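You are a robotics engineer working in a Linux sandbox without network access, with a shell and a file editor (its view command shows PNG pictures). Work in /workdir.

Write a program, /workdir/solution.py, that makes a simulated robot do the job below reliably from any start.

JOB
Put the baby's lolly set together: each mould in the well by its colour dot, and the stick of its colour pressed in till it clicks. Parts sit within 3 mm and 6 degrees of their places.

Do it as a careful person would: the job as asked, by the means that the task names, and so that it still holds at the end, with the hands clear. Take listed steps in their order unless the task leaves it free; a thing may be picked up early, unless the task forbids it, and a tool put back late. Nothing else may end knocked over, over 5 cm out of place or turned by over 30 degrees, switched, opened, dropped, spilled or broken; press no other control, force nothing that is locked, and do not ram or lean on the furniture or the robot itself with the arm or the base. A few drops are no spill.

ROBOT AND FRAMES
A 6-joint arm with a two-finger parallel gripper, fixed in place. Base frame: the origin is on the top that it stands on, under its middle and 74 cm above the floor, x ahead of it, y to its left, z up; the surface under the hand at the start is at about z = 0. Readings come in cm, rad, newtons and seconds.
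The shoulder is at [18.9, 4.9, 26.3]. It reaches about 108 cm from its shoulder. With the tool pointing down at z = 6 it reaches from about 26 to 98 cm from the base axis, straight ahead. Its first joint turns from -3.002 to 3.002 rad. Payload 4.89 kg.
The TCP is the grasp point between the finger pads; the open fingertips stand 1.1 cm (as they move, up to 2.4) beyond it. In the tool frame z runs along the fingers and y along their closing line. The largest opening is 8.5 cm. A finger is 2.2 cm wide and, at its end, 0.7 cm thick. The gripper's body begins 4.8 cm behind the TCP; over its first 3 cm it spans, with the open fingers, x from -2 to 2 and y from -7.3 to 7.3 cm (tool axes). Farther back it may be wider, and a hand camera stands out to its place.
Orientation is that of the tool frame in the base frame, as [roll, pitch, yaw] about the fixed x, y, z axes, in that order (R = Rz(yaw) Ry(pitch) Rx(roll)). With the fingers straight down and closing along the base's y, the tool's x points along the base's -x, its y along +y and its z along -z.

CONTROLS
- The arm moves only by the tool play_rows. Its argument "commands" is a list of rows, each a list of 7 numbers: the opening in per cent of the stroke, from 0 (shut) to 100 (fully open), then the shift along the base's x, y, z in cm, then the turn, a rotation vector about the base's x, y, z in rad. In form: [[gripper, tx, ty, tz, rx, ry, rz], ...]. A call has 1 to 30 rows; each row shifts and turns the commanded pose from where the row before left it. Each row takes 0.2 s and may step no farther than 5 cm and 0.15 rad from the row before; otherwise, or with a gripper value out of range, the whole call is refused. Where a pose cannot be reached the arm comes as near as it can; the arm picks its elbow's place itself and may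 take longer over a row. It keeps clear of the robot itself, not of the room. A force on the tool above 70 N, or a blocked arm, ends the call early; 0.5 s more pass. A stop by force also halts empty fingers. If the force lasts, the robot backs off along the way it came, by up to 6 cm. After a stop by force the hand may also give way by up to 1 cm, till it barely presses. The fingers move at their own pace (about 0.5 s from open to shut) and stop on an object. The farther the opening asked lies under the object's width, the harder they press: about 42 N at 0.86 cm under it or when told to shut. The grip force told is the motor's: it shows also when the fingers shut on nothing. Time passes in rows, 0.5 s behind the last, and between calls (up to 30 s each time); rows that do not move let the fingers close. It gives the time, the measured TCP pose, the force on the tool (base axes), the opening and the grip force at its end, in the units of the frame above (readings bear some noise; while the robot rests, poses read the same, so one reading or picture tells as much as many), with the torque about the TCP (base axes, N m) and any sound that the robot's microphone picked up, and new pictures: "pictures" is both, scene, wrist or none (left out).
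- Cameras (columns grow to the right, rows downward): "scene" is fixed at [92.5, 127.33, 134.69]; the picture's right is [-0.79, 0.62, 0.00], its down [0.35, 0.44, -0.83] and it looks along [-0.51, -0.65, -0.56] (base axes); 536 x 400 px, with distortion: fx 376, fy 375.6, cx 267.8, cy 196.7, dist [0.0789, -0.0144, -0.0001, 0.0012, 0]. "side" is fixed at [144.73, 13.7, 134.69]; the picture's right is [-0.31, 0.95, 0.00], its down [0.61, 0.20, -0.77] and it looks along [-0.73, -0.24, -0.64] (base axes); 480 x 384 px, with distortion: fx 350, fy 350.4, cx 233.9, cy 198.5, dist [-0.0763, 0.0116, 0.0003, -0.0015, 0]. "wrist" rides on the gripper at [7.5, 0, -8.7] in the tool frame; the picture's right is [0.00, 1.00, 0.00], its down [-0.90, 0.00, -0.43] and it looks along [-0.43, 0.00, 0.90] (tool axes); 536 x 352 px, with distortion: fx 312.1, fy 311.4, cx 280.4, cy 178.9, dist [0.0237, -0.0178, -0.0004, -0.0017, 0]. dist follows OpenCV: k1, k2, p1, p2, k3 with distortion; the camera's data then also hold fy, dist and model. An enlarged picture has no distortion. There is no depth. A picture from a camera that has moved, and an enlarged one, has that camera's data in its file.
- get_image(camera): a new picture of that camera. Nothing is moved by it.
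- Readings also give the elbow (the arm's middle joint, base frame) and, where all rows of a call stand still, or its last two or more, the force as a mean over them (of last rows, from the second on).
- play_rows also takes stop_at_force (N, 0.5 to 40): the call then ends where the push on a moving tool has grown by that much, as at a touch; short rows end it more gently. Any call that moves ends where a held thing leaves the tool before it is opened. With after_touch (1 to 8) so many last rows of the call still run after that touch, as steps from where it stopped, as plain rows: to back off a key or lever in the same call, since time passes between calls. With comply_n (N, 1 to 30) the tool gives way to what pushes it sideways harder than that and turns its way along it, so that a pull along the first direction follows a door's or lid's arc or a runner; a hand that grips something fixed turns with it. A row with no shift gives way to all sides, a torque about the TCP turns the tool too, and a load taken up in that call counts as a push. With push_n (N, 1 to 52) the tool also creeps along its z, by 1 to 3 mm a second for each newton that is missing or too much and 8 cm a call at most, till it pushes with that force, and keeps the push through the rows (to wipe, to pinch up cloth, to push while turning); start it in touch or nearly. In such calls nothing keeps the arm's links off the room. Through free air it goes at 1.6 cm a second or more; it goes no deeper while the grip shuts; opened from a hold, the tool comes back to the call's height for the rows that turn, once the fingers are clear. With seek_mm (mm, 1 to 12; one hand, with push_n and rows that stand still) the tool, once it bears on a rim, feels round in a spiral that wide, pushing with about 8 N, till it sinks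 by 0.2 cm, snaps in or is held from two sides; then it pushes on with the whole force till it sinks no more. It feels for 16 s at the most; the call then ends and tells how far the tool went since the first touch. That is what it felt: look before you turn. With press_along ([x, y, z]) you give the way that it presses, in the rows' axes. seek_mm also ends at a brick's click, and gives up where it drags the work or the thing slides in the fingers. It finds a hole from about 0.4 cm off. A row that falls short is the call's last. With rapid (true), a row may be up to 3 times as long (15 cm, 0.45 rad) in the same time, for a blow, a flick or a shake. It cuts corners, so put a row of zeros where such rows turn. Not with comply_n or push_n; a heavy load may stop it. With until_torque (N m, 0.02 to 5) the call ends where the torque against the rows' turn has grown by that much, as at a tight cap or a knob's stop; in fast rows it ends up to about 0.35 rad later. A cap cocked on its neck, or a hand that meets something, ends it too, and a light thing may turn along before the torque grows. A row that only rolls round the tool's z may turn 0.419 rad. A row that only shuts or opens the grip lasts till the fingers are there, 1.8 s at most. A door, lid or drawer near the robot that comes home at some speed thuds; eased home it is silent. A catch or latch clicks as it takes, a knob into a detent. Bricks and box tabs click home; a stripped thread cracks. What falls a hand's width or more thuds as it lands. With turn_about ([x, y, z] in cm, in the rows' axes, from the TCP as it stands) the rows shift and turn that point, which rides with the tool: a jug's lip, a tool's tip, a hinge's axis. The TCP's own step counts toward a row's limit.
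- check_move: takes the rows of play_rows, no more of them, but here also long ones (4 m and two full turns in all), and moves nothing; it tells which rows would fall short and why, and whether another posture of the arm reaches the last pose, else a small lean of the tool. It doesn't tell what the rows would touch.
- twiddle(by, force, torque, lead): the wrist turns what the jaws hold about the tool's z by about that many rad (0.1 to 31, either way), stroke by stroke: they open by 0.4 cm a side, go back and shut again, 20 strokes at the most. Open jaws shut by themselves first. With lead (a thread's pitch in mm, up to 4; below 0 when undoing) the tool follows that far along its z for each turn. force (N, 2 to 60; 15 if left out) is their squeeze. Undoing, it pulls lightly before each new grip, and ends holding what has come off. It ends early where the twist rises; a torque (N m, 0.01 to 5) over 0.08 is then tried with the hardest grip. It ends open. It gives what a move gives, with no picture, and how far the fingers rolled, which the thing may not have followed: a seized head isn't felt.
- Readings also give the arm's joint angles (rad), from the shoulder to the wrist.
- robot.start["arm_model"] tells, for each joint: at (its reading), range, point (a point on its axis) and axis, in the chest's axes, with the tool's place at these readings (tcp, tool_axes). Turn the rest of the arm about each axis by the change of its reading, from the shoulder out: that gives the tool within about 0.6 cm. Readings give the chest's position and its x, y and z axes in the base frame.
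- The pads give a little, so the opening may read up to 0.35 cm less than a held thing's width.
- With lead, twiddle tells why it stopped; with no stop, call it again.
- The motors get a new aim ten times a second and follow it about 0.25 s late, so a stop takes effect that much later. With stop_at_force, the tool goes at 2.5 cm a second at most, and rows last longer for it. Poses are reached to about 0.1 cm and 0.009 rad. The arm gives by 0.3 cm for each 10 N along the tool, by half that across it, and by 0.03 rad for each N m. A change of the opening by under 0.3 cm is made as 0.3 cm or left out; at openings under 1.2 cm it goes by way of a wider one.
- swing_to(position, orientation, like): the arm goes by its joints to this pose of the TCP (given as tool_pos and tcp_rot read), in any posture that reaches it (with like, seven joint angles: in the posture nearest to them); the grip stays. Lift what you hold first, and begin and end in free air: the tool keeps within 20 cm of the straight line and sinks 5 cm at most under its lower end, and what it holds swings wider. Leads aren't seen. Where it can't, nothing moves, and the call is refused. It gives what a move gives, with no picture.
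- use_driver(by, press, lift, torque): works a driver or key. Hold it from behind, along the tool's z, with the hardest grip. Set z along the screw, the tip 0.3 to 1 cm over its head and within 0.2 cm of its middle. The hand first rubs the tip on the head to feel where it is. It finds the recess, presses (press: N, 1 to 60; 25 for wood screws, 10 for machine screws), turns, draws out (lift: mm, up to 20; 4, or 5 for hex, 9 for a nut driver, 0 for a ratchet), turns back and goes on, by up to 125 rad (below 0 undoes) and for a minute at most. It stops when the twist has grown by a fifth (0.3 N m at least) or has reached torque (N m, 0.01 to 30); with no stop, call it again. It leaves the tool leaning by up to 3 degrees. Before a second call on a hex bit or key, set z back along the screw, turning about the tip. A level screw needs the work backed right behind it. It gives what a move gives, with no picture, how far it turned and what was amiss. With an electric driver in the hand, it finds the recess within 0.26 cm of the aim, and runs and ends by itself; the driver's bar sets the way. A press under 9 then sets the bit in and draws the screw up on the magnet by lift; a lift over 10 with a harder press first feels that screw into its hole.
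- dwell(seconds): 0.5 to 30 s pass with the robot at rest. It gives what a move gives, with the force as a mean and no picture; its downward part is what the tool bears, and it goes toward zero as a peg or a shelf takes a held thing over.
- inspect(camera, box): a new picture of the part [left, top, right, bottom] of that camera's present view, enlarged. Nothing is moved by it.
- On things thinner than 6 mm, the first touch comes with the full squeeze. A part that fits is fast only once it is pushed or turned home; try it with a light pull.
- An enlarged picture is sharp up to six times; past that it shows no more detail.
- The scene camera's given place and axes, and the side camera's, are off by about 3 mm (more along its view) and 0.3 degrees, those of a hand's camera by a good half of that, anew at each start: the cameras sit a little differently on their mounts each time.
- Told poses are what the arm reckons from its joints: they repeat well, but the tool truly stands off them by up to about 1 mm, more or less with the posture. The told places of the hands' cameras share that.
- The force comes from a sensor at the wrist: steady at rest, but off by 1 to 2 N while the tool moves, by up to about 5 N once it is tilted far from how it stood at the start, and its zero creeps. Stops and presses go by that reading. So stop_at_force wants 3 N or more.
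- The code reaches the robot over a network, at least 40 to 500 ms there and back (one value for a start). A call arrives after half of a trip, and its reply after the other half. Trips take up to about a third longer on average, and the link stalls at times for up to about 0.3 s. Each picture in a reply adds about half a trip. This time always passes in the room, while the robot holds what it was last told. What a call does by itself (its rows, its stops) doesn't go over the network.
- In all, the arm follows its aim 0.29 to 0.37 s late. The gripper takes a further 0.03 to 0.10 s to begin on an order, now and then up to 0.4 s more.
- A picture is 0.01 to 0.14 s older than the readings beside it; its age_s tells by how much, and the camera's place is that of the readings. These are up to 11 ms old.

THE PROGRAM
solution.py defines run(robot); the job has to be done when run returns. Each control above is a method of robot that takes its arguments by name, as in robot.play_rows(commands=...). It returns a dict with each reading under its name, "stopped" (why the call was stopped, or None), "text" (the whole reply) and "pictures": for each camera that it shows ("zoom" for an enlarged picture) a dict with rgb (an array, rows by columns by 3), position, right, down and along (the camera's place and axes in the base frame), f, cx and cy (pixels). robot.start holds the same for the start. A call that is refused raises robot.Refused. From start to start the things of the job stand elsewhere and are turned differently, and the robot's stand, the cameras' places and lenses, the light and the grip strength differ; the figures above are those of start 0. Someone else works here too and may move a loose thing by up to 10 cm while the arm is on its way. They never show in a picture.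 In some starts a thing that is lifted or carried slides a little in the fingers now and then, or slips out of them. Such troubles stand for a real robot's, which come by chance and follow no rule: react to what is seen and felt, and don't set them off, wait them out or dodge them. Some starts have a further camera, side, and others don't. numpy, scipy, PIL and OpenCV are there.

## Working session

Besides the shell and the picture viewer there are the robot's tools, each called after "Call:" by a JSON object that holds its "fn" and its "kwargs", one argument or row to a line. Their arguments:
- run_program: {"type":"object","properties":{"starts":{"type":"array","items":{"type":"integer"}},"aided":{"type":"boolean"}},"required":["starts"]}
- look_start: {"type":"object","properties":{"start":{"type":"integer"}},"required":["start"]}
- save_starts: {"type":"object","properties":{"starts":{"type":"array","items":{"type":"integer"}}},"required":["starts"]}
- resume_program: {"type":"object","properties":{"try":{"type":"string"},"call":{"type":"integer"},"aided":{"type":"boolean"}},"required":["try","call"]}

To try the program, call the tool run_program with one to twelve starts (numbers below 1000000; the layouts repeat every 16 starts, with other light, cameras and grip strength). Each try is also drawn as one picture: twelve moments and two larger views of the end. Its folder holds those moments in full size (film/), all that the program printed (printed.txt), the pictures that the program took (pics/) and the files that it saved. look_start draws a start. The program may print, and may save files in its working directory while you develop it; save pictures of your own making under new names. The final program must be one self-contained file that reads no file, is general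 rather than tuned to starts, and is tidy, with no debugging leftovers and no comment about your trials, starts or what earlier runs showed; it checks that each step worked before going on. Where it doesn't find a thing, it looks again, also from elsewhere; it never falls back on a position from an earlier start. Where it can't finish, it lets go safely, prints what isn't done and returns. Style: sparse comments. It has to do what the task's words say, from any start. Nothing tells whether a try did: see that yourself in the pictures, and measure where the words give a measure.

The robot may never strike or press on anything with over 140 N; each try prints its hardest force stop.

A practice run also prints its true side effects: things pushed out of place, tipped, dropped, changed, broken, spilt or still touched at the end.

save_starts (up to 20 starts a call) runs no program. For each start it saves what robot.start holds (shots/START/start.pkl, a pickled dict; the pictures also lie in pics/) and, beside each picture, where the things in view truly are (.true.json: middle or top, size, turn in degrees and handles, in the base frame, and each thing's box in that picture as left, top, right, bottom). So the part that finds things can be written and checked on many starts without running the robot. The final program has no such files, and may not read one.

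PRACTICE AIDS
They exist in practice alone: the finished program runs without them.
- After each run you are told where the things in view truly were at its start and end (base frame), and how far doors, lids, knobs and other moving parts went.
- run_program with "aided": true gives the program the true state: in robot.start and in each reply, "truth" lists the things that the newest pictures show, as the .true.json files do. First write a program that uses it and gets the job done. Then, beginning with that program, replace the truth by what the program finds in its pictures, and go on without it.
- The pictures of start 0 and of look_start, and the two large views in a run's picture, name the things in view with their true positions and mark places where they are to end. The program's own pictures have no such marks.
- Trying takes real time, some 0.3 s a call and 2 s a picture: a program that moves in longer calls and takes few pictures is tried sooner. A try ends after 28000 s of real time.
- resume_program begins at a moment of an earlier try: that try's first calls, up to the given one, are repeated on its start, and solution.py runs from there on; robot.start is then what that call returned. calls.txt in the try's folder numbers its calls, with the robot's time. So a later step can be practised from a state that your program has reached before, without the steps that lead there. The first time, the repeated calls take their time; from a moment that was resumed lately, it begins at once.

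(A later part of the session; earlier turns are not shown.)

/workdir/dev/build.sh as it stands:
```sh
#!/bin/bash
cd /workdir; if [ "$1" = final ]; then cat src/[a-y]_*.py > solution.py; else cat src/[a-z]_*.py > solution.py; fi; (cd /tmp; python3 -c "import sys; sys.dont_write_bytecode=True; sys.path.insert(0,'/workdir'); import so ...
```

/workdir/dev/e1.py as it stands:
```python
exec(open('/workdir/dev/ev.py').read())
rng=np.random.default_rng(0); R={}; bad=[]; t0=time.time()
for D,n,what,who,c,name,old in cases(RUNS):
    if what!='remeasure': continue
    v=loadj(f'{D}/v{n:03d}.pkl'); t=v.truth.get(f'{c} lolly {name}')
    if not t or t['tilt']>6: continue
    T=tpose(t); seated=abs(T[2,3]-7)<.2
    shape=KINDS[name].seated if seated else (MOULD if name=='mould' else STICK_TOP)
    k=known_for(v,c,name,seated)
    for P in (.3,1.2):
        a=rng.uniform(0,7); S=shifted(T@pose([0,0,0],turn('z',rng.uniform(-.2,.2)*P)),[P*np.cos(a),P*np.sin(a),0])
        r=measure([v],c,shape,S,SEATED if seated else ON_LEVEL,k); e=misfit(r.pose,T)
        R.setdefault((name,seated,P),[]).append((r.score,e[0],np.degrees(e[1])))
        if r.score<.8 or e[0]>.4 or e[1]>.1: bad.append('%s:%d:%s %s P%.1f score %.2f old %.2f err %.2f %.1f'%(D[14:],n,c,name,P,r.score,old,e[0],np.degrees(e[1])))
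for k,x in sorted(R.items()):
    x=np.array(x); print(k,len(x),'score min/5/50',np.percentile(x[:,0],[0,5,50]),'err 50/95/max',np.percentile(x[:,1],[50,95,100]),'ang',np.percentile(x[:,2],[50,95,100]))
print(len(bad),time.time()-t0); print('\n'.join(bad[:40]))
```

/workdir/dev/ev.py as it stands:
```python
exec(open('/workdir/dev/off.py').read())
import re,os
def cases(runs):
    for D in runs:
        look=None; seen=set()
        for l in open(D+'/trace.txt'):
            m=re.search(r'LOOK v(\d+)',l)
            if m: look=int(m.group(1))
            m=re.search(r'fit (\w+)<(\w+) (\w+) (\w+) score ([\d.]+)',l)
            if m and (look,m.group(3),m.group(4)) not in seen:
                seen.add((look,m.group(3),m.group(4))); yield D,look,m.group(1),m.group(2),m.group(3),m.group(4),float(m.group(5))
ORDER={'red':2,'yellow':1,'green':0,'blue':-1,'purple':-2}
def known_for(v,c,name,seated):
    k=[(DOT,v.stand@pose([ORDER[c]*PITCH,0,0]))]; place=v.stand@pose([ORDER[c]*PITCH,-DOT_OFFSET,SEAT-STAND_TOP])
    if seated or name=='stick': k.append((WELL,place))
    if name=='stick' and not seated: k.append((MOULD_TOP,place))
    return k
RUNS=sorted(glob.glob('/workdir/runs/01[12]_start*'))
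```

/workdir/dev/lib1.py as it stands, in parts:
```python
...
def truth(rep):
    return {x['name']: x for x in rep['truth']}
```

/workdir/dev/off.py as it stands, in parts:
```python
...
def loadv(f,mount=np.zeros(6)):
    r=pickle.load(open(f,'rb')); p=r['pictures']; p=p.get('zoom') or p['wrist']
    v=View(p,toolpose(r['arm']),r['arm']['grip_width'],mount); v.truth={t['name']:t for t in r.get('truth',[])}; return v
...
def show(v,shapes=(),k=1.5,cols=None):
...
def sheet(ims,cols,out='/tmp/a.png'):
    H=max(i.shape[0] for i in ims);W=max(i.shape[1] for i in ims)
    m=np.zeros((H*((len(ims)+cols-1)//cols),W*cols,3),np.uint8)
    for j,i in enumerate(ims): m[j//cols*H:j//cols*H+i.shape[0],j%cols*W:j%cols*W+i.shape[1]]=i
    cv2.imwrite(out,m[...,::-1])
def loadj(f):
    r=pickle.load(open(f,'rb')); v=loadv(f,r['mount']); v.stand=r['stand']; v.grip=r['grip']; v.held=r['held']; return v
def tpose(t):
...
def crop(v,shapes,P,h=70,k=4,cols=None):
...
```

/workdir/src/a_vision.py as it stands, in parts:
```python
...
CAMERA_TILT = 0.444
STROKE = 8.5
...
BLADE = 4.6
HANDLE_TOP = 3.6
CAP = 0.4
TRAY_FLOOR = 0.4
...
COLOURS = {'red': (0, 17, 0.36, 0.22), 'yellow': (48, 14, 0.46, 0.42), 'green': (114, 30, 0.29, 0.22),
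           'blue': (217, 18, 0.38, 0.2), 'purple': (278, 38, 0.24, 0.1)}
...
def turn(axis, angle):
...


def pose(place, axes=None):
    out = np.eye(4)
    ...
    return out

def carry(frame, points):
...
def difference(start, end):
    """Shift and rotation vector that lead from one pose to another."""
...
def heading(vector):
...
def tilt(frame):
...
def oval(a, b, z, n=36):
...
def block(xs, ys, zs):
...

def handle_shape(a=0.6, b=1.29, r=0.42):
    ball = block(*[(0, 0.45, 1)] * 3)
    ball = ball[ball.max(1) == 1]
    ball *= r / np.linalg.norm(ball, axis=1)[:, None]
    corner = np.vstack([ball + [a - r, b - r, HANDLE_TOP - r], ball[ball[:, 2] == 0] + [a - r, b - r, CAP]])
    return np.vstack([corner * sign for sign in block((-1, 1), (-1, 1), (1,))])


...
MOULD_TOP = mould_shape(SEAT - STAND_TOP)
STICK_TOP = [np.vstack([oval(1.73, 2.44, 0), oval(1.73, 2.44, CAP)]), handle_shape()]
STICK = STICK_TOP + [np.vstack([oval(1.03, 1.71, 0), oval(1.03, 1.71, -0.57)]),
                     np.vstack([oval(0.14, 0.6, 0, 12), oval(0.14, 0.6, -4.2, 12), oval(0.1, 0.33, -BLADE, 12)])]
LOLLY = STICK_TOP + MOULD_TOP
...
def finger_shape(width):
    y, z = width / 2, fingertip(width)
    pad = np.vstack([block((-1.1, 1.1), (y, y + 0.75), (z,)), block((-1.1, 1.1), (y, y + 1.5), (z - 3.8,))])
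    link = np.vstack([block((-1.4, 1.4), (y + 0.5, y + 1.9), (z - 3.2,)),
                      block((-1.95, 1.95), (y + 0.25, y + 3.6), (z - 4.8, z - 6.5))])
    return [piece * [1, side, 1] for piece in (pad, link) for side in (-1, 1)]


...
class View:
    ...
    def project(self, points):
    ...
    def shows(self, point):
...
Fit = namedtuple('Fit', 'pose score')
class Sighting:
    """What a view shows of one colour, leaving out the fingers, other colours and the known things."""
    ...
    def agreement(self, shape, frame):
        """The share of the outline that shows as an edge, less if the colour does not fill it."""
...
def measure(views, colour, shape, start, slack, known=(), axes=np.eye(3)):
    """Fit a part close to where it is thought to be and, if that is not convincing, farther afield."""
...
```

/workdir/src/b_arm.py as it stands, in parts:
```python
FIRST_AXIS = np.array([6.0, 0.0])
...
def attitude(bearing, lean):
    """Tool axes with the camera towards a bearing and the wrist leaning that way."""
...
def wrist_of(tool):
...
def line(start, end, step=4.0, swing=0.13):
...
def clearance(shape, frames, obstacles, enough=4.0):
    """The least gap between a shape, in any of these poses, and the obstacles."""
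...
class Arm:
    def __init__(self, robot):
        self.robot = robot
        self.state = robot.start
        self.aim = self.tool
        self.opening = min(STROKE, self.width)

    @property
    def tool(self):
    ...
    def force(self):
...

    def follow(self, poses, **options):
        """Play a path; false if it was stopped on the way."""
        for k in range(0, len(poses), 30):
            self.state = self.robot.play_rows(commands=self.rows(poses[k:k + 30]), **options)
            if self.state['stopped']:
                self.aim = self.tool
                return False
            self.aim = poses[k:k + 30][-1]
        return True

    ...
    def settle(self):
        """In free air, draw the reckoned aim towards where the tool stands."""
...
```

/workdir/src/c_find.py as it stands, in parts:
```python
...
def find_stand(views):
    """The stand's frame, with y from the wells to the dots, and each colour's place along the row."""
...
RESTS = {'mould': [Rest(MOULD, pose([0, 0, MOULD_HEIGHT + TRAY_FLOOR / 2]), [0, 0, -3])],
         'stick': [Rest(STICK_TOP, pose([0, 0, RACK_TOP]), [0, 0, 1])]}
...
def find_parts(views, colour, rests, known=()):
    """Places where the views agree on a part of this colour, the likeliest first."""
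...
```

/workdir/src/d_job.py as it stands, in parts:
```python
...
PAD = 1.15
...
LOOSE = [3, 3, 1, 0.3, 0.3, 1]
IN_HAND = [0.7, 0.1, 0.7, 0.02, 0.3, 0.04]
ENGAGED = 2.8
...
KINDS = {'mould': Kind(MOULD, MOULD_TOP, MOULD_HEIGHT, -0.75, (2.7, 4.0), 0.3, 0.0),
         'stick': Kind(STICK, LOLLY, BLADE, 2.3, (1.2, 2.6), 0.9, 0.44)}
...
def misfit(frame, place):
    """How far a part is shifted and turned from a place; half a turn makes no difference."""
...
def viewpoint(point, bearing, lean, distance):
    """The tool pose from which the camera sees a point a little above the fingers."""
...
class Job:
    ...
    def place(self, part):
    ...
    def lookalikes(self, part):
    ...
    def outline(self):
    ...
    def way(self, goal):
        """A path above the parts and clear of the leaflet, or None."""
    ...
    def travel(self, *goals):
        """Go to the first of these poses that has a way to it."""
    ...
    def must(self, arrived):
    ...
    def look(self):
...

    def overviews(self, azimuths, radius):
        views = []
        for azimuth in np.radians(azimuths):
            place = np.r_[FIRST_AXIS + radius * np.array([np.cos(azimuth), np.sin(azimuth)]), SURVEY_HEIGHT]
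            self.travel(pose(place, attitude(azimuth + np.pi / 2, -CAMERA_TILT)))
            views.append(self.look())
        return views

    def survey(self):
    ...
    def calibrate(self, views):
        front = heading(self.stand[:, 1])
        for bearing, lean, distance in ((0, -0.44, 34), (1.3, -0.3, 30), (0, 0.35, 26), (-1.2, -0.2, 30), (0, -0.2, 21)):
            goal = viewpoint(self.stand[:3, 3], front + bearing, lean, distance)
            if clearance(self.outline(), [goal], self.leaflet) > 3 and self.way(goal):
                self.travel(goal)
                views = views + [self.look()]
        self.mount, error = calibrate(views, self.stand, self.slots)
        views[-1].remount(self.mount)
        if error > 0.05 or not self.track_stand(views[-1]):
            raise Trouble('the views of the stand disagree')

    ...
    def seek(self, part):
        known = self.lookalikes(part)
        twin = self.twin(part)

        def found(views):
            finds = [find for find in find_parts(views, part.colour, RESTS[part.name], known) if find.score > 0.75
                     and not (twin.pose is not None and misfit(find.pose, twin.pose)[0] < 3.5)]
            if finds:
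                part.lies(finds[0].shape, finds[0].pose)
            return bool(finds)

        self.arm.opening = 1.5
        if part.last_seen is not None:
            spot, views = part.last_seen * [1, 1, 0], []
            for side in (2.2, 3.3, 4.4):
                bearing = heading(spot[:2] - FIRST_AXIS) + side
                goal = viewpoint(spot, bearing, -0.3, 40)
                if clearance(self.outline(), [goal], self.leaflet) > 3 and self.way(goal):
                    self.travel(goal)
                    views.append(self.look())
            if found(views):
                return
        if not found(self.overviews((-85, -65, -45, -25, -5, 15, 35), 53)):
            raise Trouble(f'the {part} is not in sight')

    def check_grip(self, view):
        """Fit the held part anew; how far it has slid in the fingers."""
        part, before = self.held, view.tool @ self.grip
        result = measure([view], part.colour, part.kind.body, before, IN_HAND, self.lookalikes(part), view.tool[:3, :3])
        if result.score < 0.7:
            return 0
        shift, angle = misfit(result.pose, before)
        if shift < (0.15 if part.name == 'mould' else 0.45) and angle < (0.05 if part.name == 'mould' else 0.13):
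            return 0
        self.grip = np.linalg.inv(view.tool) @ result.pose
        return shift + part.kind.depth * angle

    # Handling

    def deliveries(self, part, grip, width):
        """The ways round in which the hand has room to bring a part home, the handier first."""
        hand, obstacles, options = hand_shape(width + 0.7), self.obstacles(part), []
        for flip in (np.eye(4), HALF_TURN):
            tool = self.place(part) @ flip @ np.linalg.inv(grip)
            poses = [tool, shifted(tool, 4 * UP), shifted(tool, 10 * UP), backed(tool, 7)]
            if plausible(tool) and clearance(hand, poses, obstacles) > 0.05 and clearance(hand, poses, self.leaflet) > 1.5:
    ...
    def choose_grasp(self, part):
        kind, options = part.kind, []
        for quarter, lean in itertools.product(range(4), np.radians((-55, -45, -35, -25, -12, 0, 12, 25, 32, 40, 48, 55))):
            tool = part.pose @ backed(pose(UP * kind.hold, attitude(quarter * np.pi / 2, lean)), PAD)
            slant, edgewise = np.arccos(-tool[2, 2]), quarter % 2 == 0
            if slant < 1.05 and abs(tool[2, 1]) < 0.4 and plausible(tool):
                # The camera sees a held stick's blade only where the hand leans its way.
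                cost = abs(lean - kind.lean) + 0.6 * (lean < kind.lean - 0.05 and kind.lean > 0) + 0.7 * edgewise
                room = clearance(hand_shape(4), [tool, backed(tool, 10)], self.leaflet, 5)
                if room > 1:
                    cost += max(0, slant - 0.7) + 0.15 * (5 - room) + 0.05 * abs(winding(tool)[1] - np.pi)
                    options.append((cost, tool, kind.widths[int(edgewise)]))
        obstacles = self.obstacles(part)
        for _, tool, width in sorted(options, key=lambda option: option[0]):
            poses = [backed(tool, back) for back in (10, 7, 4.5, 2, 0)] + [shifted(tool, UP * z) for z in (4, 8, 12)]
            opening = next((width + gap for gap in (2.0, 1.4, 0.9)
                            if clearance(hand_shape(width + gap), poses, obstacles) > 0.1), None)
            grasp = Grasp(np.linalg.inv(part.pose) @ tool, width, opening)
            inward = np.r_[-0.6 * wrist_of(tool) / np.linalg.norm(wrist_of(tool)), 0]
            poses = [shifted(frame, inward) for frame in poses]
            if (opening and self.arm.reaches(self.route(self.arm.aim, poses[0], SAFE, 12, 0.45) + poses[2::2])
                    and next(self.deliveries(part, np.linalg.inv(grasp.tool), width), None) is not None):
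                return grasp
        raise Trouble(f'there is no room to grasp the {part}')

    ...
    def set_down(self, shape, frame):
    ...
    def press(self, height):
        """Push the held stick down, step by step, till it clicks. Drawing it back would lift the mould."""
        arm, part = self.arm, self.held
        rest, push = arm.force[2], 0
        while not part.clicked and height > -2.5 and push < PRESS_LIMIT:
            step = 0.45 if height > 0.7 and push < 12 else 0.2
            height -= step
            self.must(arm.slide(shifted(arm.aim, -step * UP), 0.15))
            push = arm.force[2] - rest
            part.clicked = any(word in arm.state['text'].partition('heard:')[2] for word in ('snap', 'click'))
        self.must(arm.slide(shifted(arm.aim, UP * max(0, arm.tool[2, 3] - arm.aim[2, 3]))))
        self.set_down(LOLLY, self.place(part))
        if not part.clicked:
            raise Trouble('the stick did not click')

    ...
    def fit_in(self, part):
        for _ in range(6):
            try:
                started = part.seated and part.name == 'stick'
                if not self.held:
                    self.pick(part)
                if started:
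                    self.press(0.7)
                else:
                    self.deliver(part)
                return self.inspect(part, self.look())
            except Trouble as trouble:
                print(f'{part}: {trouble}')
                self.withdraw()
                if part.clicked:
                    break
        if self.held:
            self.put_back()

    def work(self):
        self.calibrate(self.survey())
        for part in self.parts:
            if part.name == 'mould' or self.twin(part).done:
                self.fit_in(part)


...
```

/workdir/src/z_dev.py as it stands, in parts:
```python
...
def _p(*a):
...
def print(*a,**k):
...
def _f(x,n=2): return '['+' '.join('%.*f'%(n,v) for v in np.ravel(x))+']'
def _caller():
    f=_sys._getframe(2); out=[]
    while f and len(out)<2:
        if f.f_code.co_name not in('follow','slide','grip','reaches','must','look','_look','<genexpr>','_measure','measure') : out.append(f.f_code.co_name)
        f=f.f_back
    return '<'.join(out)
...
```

```bash
cd /workdir; python3 - <<'EOF'
p='src/a_vision.py'; s=open(p).read()
s=s.replace("oval(1.73, 2.44, 0), oval(1.73, 2.44, CAP)","oval(1.76, 2.37, 0), oval(1.76, 2.37, CAP)").replace("a=0.6, b=1.29, r=0.42","a=0.58, b=1.29, r=0.46").replace("HANDLE_TOP = 3.6","HANDLE_TOP = 3.57").replace("CAP = 0.4","CAP = 0.38").replace("oval(0.14, 0.6, 0, 12), oval(0.14, 0.6, -4.2, 12)","oval(0.155, 0.6, 0, 12), oval(0.155, 0.6, -4.2, 12)")
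open(p,'w').write(s)
EOF
python3 dev/e1.py | cut -c1-140 | head -14
cat > dev/e5.py <<'EOF'
exec(open('/workdir/dev/ev.py').read())
rng=np.random.default_rng(0); R={}; bad=[]
for D,n,what,who,c,name,old in cases(RUNS):
    if what!='check_grip': continue
    v=loadj(f'{D}/v{n:03d}.pkl'); t=v.truth.get(f'{c} lolly {name}')
    if not t or t['tilt']>1: continue
    T=tpose(t); k=known_for(v,c,name,False); A=v.tool[:3,:3]
    for P in (0,.3,1):
      for rep in range(1 if P==0 else 3):
        G=pose(carry(T,[0,0,KINDS[name].hold]),A)
        S=G@pose(rng.uniform(-.7,.7,3)*[1,0,1]*P,turn('y',rng.uniform(-.3,.3)*P))@np.linalg.inv(G)@T
        r=measure([v],c,KINDS[name].body,S,IN_HAND,k,A); e=misfit(r.pose,T)
        R.setdefault((name,P),[]).append((r.score,e[0],np.degrees(e[1])))
        if r.score<.8 or e[0]>.4 or e[1]>.08: bad.append('%s:%d:%s %s P%.1f score %.2f old %.2f err %s %.1f'%(D[14:],n,c,name,P,r.score,old,difference(T,r.pose)[:3]@A,np.degrees(e[1])))
for k,x in sorted(R.items()):
    x=np.array(x); print(k,len(x),'score min/5/50',np.percentile(x[:,0],[0,5,50]),'err 50/95/max',np.percentile(x[:,1],[50,95,100]),'ang',np.percentile(x[:,2],[50,95,100]))
print(len(bad)); print('\n'.join(bad[:30]))
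EOF
python3 dev/e5.py
```

```text
('mould', np.False_, 0.3) 90 score min/5/50 [0.84 0.88 0.99] err 50/95/max [0.14 0.23 0.27] ang [0.35 1.01 1.45]
('mould', np.False_, 1.2) 90 score min/5/50 [0.84 0.88 0.99] err 50/95/max [0.14 0.24 0.26] ang [0.36 0.96 1.51]
('mould', np.True_, 0.3) 30 score min/5/50 [0.97 1.   1.  ] err 50/95/max [0.09 0.17 0.17] ang [1.   1.33 1.42]
('mould', np.True_, 1.2) 30 score min/5/50 [0.38 0.77 1.  ] err 50/95/max [0.08 0.46 0.8 ] ang [ 1.01 39.66 82.49]
('stick', np.False_, 0.3) 124 score min/5/50 [0.91 0.94 1.  ] err 50/95/max [0.1  0.21 0.24] ang [0.44 0.98 1.34]
('stick', np.False_, 1.2) 124 score min/5/50 [0.91 0.95 1.  ] err 50/95/max [0.11 0.21 0.29] ang [0.45 1.22 5.79]
('stick', np.True_, 0.3) 24 score min/5/50 [0.84 0.9  1.  ] err 50/95/max [0.11 0.2  0.22] ang [0.36 1.3  4.29]
('stick', np.True_, 1.2) 24 score min/5/50 [0.84 0.9  1.  ] err 50/95/max [0.11 0.2  0.22] ang [0.35 1.16 4.29]
3 13.3009033203125
012_start1:34:yellow stick P1.2 score 0.92 old 0.82 err 0.04 5.8
012_start4:18:red mould P1.2 score 0.38 old 0.98 err 0.69 70.9
012_start4:71:purple mould P1.2 score 0.60 old 0.96 err 0.80 82.5
('mould', 0) 60 score min/5/50 [0.86 0.9  1.  ] err 50/95/max [0.16 0.28 0.32] ang [0.86 3.24 3.59]
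('mould', 0.3) 180 score min/5/50 [0.84 0.9  1.  ] err 50/95/max [0.16 0.28 0.32] ang [0.86 3.22 3.62]
('mould', 1) 180 score min/5/50 [0.84 0.9  1.  ] err 50/95/max [0.17 0.29 1.99] ang [ 0.86  3.37 12.79]
('stick', 0) 25 score min/5/50 [0.86 0.93 1.  ] err 50/95/max [0.09 0.17 0.19] ang [0.7  1.39 5.5 ]
('stick', 0.3) 75 score min/5/50 [0.86 0.93 1.  ] err 50/95/max [0.09 0.17 0.19] ang [0.7  1.41 5.57]
('stick', 1) 75 score min/5/50 [0.76 0.86 0.99] err 50/95/max [0.09 0.24 2.95] ang [ 0.77  3.9  11.92]
11
011_start0:29:yellow mould P1.0 score 0.93 old 0.98 err [-0.7   0.11  0.43] 6.2
011_start0:42:green mould P1.0 score 0.91 old 0.98 err [-0.9   0.1   0.57] 7.8
012_start1:36:yellow stick P1.0 score 0.76 old 0.77 err [-0.86  0.08  2.82] 11.9
012_start3:29:yellow mould P1.0 score 0.88 old 0.91 err [-1.62 -0.07  1.15] 12.8
012_start3:130:purple stick P1.0 score 0.76 old 0.72 err [-0.42 -0.08  1.14] 1.8
012_start9:99:blue stick P0.0 score 0.86 old 0.94 err [ 0.12  0.03 -0.07] 5.5
012_start9:99:blue stick P0.3 score 0.86 old 0.94 err [ 0.12  0.03 -0.07] 5.3
012_start9:99:blue stick P0.3 score 0.88 old 0.94 err [ 0.12  0.03 -0.07] 5.6
012_start9:99:blue stick P0.3 score 0.88 old 0.94 err [ 0.12  0.03 -0.07] 5.5
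012_start9:99:blue stick P1.0 score 0.86 old 0.94 err [ 0.12  0.03 -0.07] 5.5
012_start9:99:blue stick P1.0 score 0.86 old 0.94 err [ 0.12  0.03 -0.07] 5.6
```

```bash
cd /workdir; cat > dev/e6.py <<'EOF'
exec(open('/workdir/dev/ev.py').read())
sets=[sorted(glob.glob(f'/workdir/runs/009_start{s}/sv*.pkl')) for s in (0,10,11,15,19)]+[[f'{D}/v{n:03d}.pkl' for n in range(1,7)] for D in RUNS]
good=[];wrong=[]; t0=time.time()
for fs in sets:
    vs=[loadv(f) for f in fs]; T={}
    for v in vs: T.update(v.truth)
    st=find_stand(vs); line=[]
    for c in COLOURS:
        for k in RESTS:
            F=find_parts(vs,c,RESTS[k][:1]); t=T.get(f'{c} lolly {k}')
            if t is None: line.append('?'); continue
            g=[f for f in F if misfit(f.pose,tpose(t))[0]<1.5]; w=[f for f in F if misfit(f.pose,tpose(t))[0]>=1.5]
            if g: good.append((g[0].score,*misfit(g[0].pose,tpose(t))))
            if w: wrong.append(w[0].score)
            line.append('%.2f/%.2f'%(g[0].score if g else 0,w[0].score if w else 0))
    print(fs[0][14:26],st is not None,' '.join(line))
print(np.percentile(good,[0,5,50,95,100],axis=0),np.percentile(wrong,[50,95,100]),(time.time()-t0)/len(sets))
EOF
python3 dev/e6.py
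```

```text
009_start0/s True 1.00/0.64 1.00/0.60 0.95/0.39 0.98/0.80 0.98/0.50 1.00/0.74 1.00/0.39 0.99/0.64 1.00/0.50 1.00/0.83
009_start10/ True 1.00/0.69 1.00/0.51 0.96/0.58 1.00/0.84 0.98/0.58 1.00/0.66 1.00/0.55 0.95/0.63 1.00/0.62 1.00/0.64
009_start11/ True 1.00/0.59 1.00/0.52 0.94/0.40 1.00/0.79 0.93/0.58 1.00/0.64 1.00/0.43 1.00/0.83 1.00/0.46 1.00/0.67
009_start15/ True 1.00/0.71 1.00/0.60 0.95/0.43 1.00/0.70 0.98/0.50 1.00/0.70 1.00/0.45 1.00/0.83 1.00/0.48 1.00/0.74
009_start19/ True 1.00/0.53 1.00/0.61 0.96/0.39 0.89/0.80 0.91/0.58 1.00/0.67 1.00/0.39 0.91/0.87 1.00/0.42 1.00/0.70
011_start0/v True 1.00/0.55 1.00/0.46 0.95/0.42 0.98/0.60 1.00/0.50 0.99/0.72 1.00/0.42 1.00/0.61 1.00/0.55 0.96/0.45
012_start1/v True 1.00/0.52 1.00/0.52 0.91/0.33 0.97/0.65 0.98/0.44 0.97/0.78 0.98/0.37 0.99/0.67 1.00/0.37 0.99/0.67
012_start2/v True 0.95/0.83 1.00/0.50 0.83/0.43 0.99/0.57 0.89/0.61 1.00/0.67 0.84/0.42 0.85/0.68 0.90/0.47 1.00/0.42
012_start3/v True 1.00/0.64 1.00/0.59 0.97/0.39 1.00/0.74 1.00/0.51 1.00/0.74 1.00/0.40 1.00/0.51 1.00/0.39 1.00/0.80
012_start4/v True 0.99/0.56 1.00/0.46 0.96/0.41 1.00/0.66 1.00/0.54 1.00/0.72 1.00/0.38 1.00/0.62 1.00/0.65 1.00/0.50
012_start5/v True 1.00/0.60 1.00/0.40 0.94/0.40 0.92/0.61 0.96/0.52 0.99/0.69 1.00/0.36 0.90/0.55 0.98/0.55 0.67/0.46
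012_start9/v True 0.99/0.53 1.00/0.59 0.91/0.35 0.94/0.65 0.98/0.47 0.98/0.79 0.95/0.37 0.98/0.77 0.96/0.42 0.98/0.64
[[0.67 0.04 0.  ]
 [0.9  0.1  0.  ]
 [1.   0.37 0.03]
 [1.   0.62 0.11]
 [1.   0.77 0.15]] [0.57 0.81 0.87] 4.264472464720408
```

```bash
cd /workdir; cat > dev/e7.py <<'EOF'
exec(open('/workdir/dev/ev.py').read())
D,c,name=sys.argv[1:4]; vs=[loadv(f'/workdir/runs/{D}/v{n:03d}.pkl') for n in map(int,sys.argv[4:])]; T={}
for v in vs: T.update(v.truth)
P=tpose(T[f'{c} lolly {name}']); F=[f for f in find_parts(vs,c,RESTS[name]) if misfit(f.pose,P)[0]<2][0]; ims=[]
for v in vs:
    if not v.shows(P[:3,3]): continue
    print(Sighting(v,c).agreement(F.shape,F.pose))
    ims.append(crop(v,[(F.shape,F.pose)],P[:3,3],h=40,k=5,cols=[c]))
    u=v.rgb.copy(); v.rgb=np.uint8(np.dstack([v.maps[c]*120]*3)); ims.append(crop(v,[],P[:3,3],h=40,k=5)); v.rgb=u
    q=np.int32(v.project(carry(P,[1.2,0,.4]))); print(cv2.cvtColor(np.float32(v.rgb[q[1]-1:q[1]+2,q[0]-1:q[0]+2]/255),cv2.COLOR_RGB2HSV).mean((0,1)))
sheet(ims,4)
EOF
python3 dev/e7.py 012_start5 purple stick 1 2 3 4 5 6
```

```text
1.0
[257.96   0.58   0.44]
1.0
[258.37   0.59   0.4 ]
0.0
[219.89   0.07   0.23]
```

View /tmp/a.png

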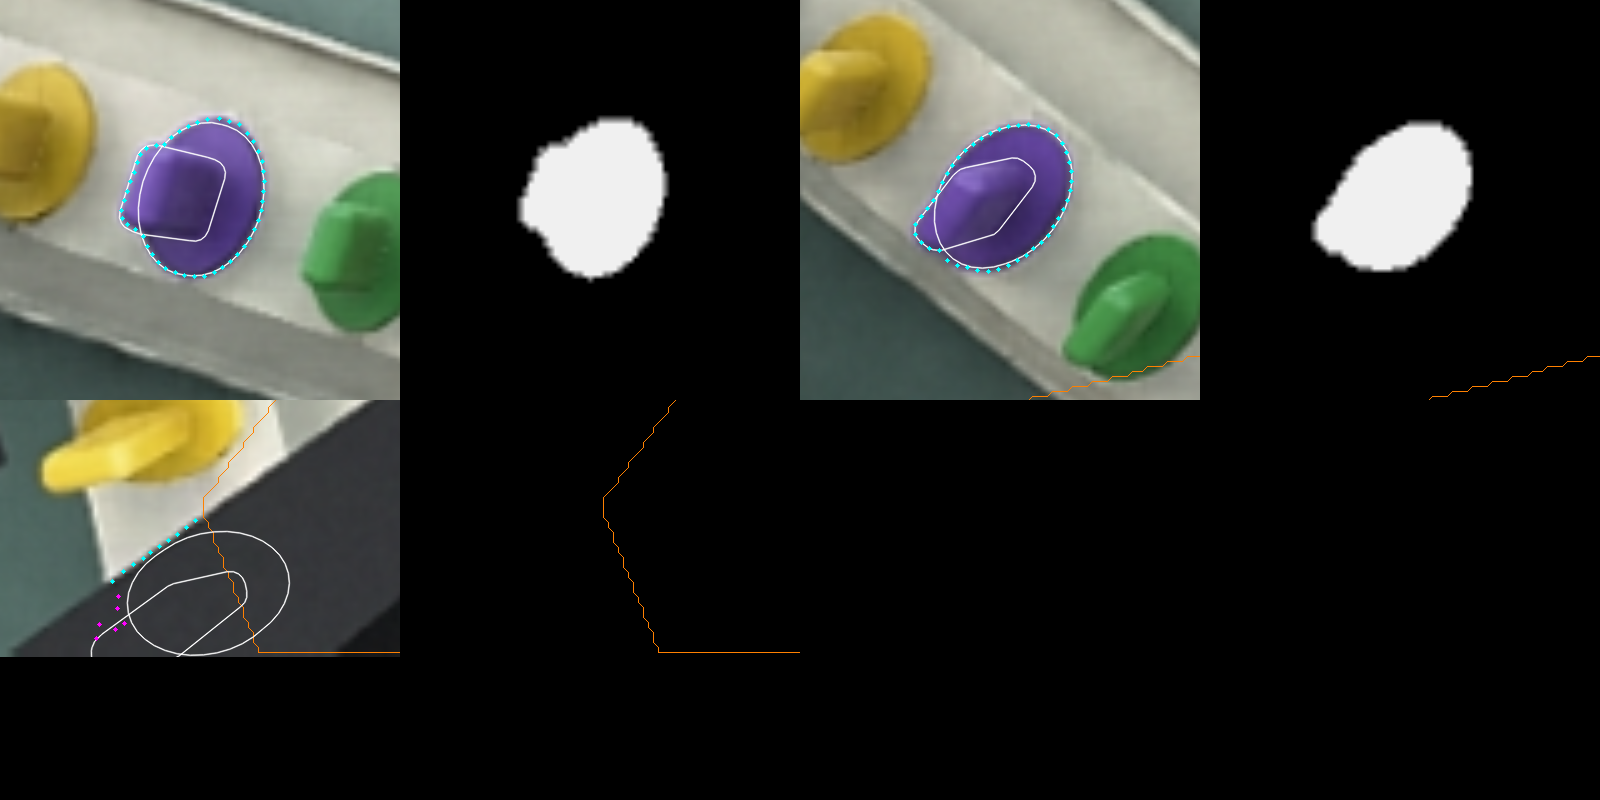

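```bash
cd /workdir; python3 - <<'EOF'
p='src/a_vision.py'; s=open(p).read()
s=s.replace('''    return [piece * [1, side, 1] for piece in (pad, link) for side in (-1, 1)]''','''    knuckle = np.vstack([block((-1.95, 1.95), (y + 1, y + 3.6), (z - 4.8, z - 6.5)), block((-2, 2), (5.4 + y / 4,), (-5.2, -7))])
    return [piece * [1, side, 1] for piece in (pad, link, knuckle) for side in (-1, 1)]''')
open(p,'w').write(s)
EOF
cat > /tmp/q.py <<'EOF'
exec(open('/workdir/dev/off.py').read())
ims=[show(loadv(f'/workdir/runs/{r}/v{n:03d}.pkl'),k=1.3) for r,n in (('012_start5',3),('012_start4',23),('012_start4',21),('012_start4',14))]
for i in ims: i[:]=np.uint8(255*(i/255)**.6)
sheet(ims,2)
EOF
python3 /tmp/q.py
```

```text
(no output)
```

View /tmp/a.png

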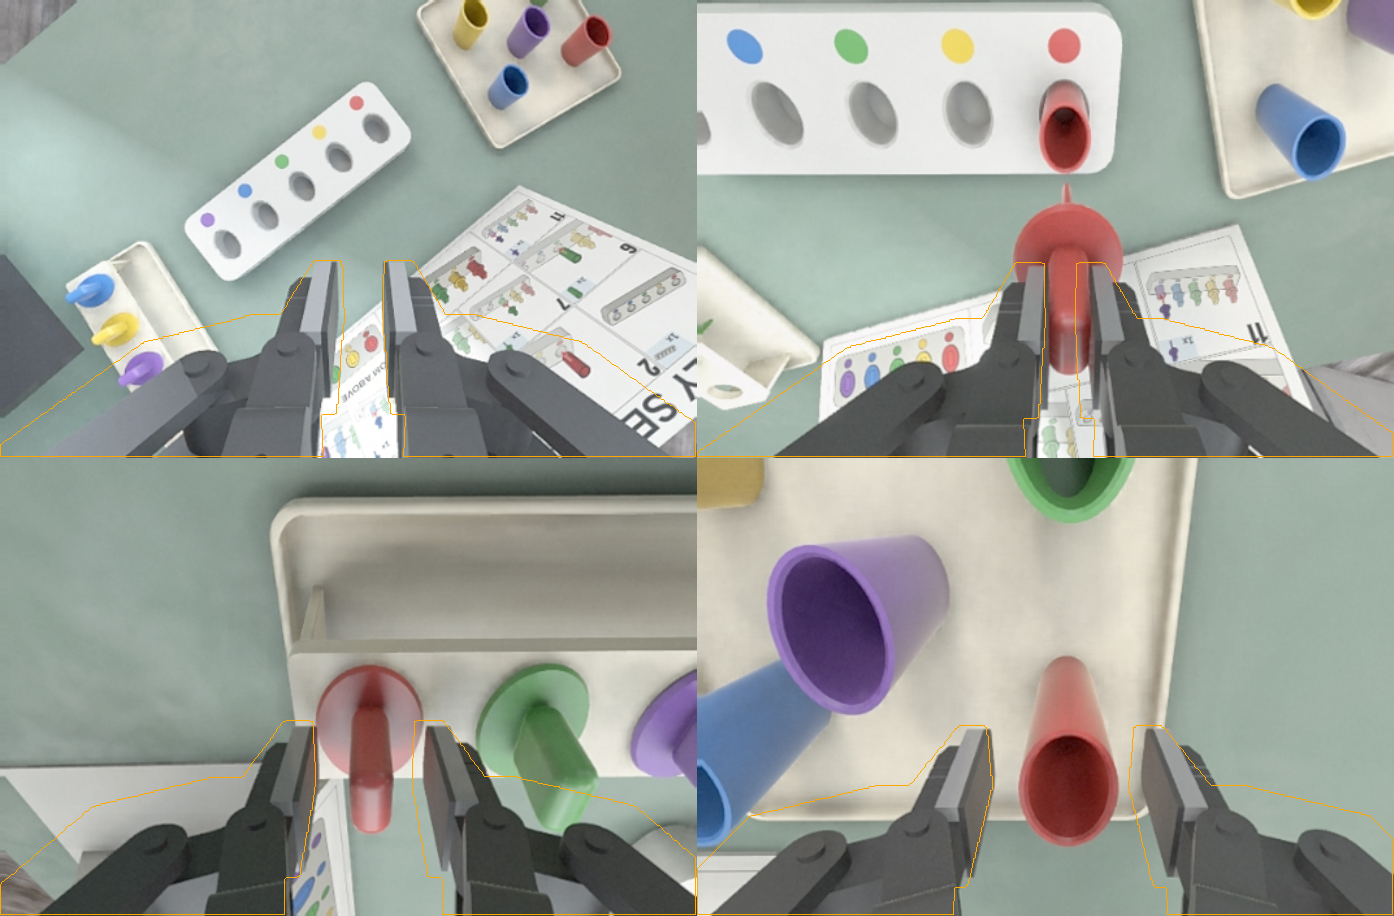

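```bash
cd /workdir; python3 - <<'EOF'
p='src/b_arm.py'; s=open(p).read()
s=s.replace("        self.opening = min(STROKE, self.width)\n","        self.opening = min(STROKE, self.width)\n        self.heard = ''\n")
s=s.replace("**options)\n            if self.state['stopped']:","**options)\n            self.heard += self.state['text'].partition('heard:')[2].partition('\\n')[0]\n            if self.state['stopped']:")
open(p,'w').write(s)
p='src/d_job.py'; s=open(p).read()
s=s.replace("IN_HAND = [0.7, 0.1, 0.7, 0.02, 0.3, 0.04]","IN_HAND = [0.7, 0.1, 0.7, 0.015, 0.3, 0.015]")
s=s.replace('''            self.travel(pose(place, attitude(azimuth + np.pi / 2, -CAMERA_TILT)))
            views.append(self.look())
        return views
''','''            views += self.look_from(pose(place, attitude(azimuth + np.pi / 2, -CAMERA_TILT)))
        return views
''')
s=s.replace('''    def overviews(self''','''    def look_from(self, goal):
        """A list with the view from a pose, or an empty one if the hand cannot go there."""
        path = clearance(self.outline(), [goal], self.leaflet) > 3 and self.way(goal)
        if not path:
            return []
        self.must(self.arm.follow(path))
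        self.arm.settle()
        return [self.look()]

    def overviews(self''')
s=s.replace('''            goal = viewpoint(self.stand[:3, 3], front + bearing, lean, distance)
            if clearance(self.outline(), [goal], self.leaflet) > 3 and self.way(goal):
                self.travel(goal)
                views = views + [self.look()]
''','''            views = views + self.look_from(viewpoint(self.stand[:3, 3], front + bearing, lean, distance))
''')
s=s.replace('''                bearing = heading(spot[:2] - FIRST_AXIS) + side
                goal = viewpoint(spot, bearing, -0.3, 40)
                if clearance(self.outline(), [goal], self.leaflet) > 3 and self.way(goal):
                    self.travel(goal)
                    views.append(self.look())
''','''                views += self.look_from(viewpoint(spot, heading(spot[:2] - FIRST_AXIS) + side, -0.3, 40))
''')
a=s.index("    def check_grip"); b=s.index("    # Handling")
s=s[:a]+'''    def check_grip(self, view):
        """Fit the held part anew; how far it has slid in the fingers."""
        part, before = self.held, view.tool @ self.grip
        pivot, best = view.tool @ pose([0, 0, PAD]), Fit(before, 0)
        for along, angle in ((0, 0), (0, 0.3), (0, -0.3), (0.8, 0)):
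            start = pivot @ pose([0, 0, along], turn('y', angle)) @ np.linalg.inv(pivot) @ before
            result = measure([view], part.colour, part.kind.body, start, IN_HAND, self.lookalikes(part), view.tool[:3, :3])
            best = result if result.score > best.score + 0.03 else best
            if best.score > 0.92:
                break
        shift, angle = misfit(best.pose, before)
        if best.score < 0.8 or (shift < 0.15 and angle < 0.035):
            return 0
        self.grip = np.linalg.inv(view.tool) @ best.pose
        return shift + part.kind.depth * angle

'''+s[b:]
s=s.replace("inward = np.r_[-0.6 * wrist_of(tool)","inward = np.r_[-0.15 * wrist_of(tool)")
s=s.replace('''            opening = next((width + gap for gap in (2.0, 1.4, 0.9)''','''            opening = next((width + gap for gap in (1.6, 1.2, 0.9)''')
s=s.replace('''        rest, push = arm.force[2], 0
        while not part.clicked and''','''        rest, push, arm.heard = arm.force[2], 0, ''
        while not arm.heard and''')
s=s.replace('''            part.clicked = any(word in arm.state['text'].partition('heard:')[2] for word in ('snap', 'click'))
''','')
s=s.replace('''        self.set_down(LOLLY, self.place(part))
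''','''        self.set_down(LOLLY, self.place(part))
        part.clicked = 'snap' in arm.heard or 'click' in arm.heard
''')
s=s.replace('''f'the arm was stopped: {self.arm.state["stopped"]}\'''','''\'the arm was stopped\'''')
s=s.replace("for _ in range(6):\n            try:","for _ in range(4):\n            try:")
open(p,'w').write(s)
p='src/z_dev.py'; s=open(p).read()
s=s.replace("    return v\nJob.look=_look",'''    if self.held:
        t=next((t for t in r.get('truth') or [] if t['name']==self.held.colour+' lolly '+self.held.name),None)
        if t:
            q=carry(np.linalg.inv(v.tool),t['centre']); key=(str(self.held),id(self.origin))
            if _S.get('key')!=key: _S['key']=key; _S['rel']=carry(self.grip,[0,0,-3.1 if self.held.name=='mould' else -.5])
            if np.linalg.norm(q-_S['rel'])>.33: _p('   SLID',self.held,_f(_S['rel']),'->',_f(q),'true tilt',t['tilt'],'thought %.0f'%np.degrees(tilt(v.tool@self.grip)))
            _S['rel']=q
    return v
Job.look=_look''')
s=s.replace("'look','_look',","'look','_look','look_from',")
open(p,'w').write(s)
EOF
dev/build.sh; python3 dev/e6.py | tail -8
```

```text
1201 solution.py
012_start4/v True 0.99/0.56 1.00/0.46 0.96/0.50 1.00/0.66 1.00/0.54 1.00/0.72 1.00/0.38 1.00/0.62 1.00/0.45 1.00/0.50
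012_start5/v True 1.00/0.60 1.00/0.40 0.94/0.49 0.99/0.61 0.96/0.52 0.99/0.69 1.00/0.35 0.90/0.55 0.98/0.55 1.00/0.46
012_start9/v True 0.99/0.53 1.00/0.59 0.91/0.35 0.94/0.65 0.98/0.47 0.98/0.79 0.95/0.37 0.98/0.77 0.96/0.39 0.99/0.64
[[0.83 0.04 0.  ]
 [0.91 0.1  0.  ]
 [1.   0.36 0.04]
 [1.   0.62 0.11]
 [1.   0.77 0.15]] [0.57 0.81 0.87] 4.1121992866198225
```

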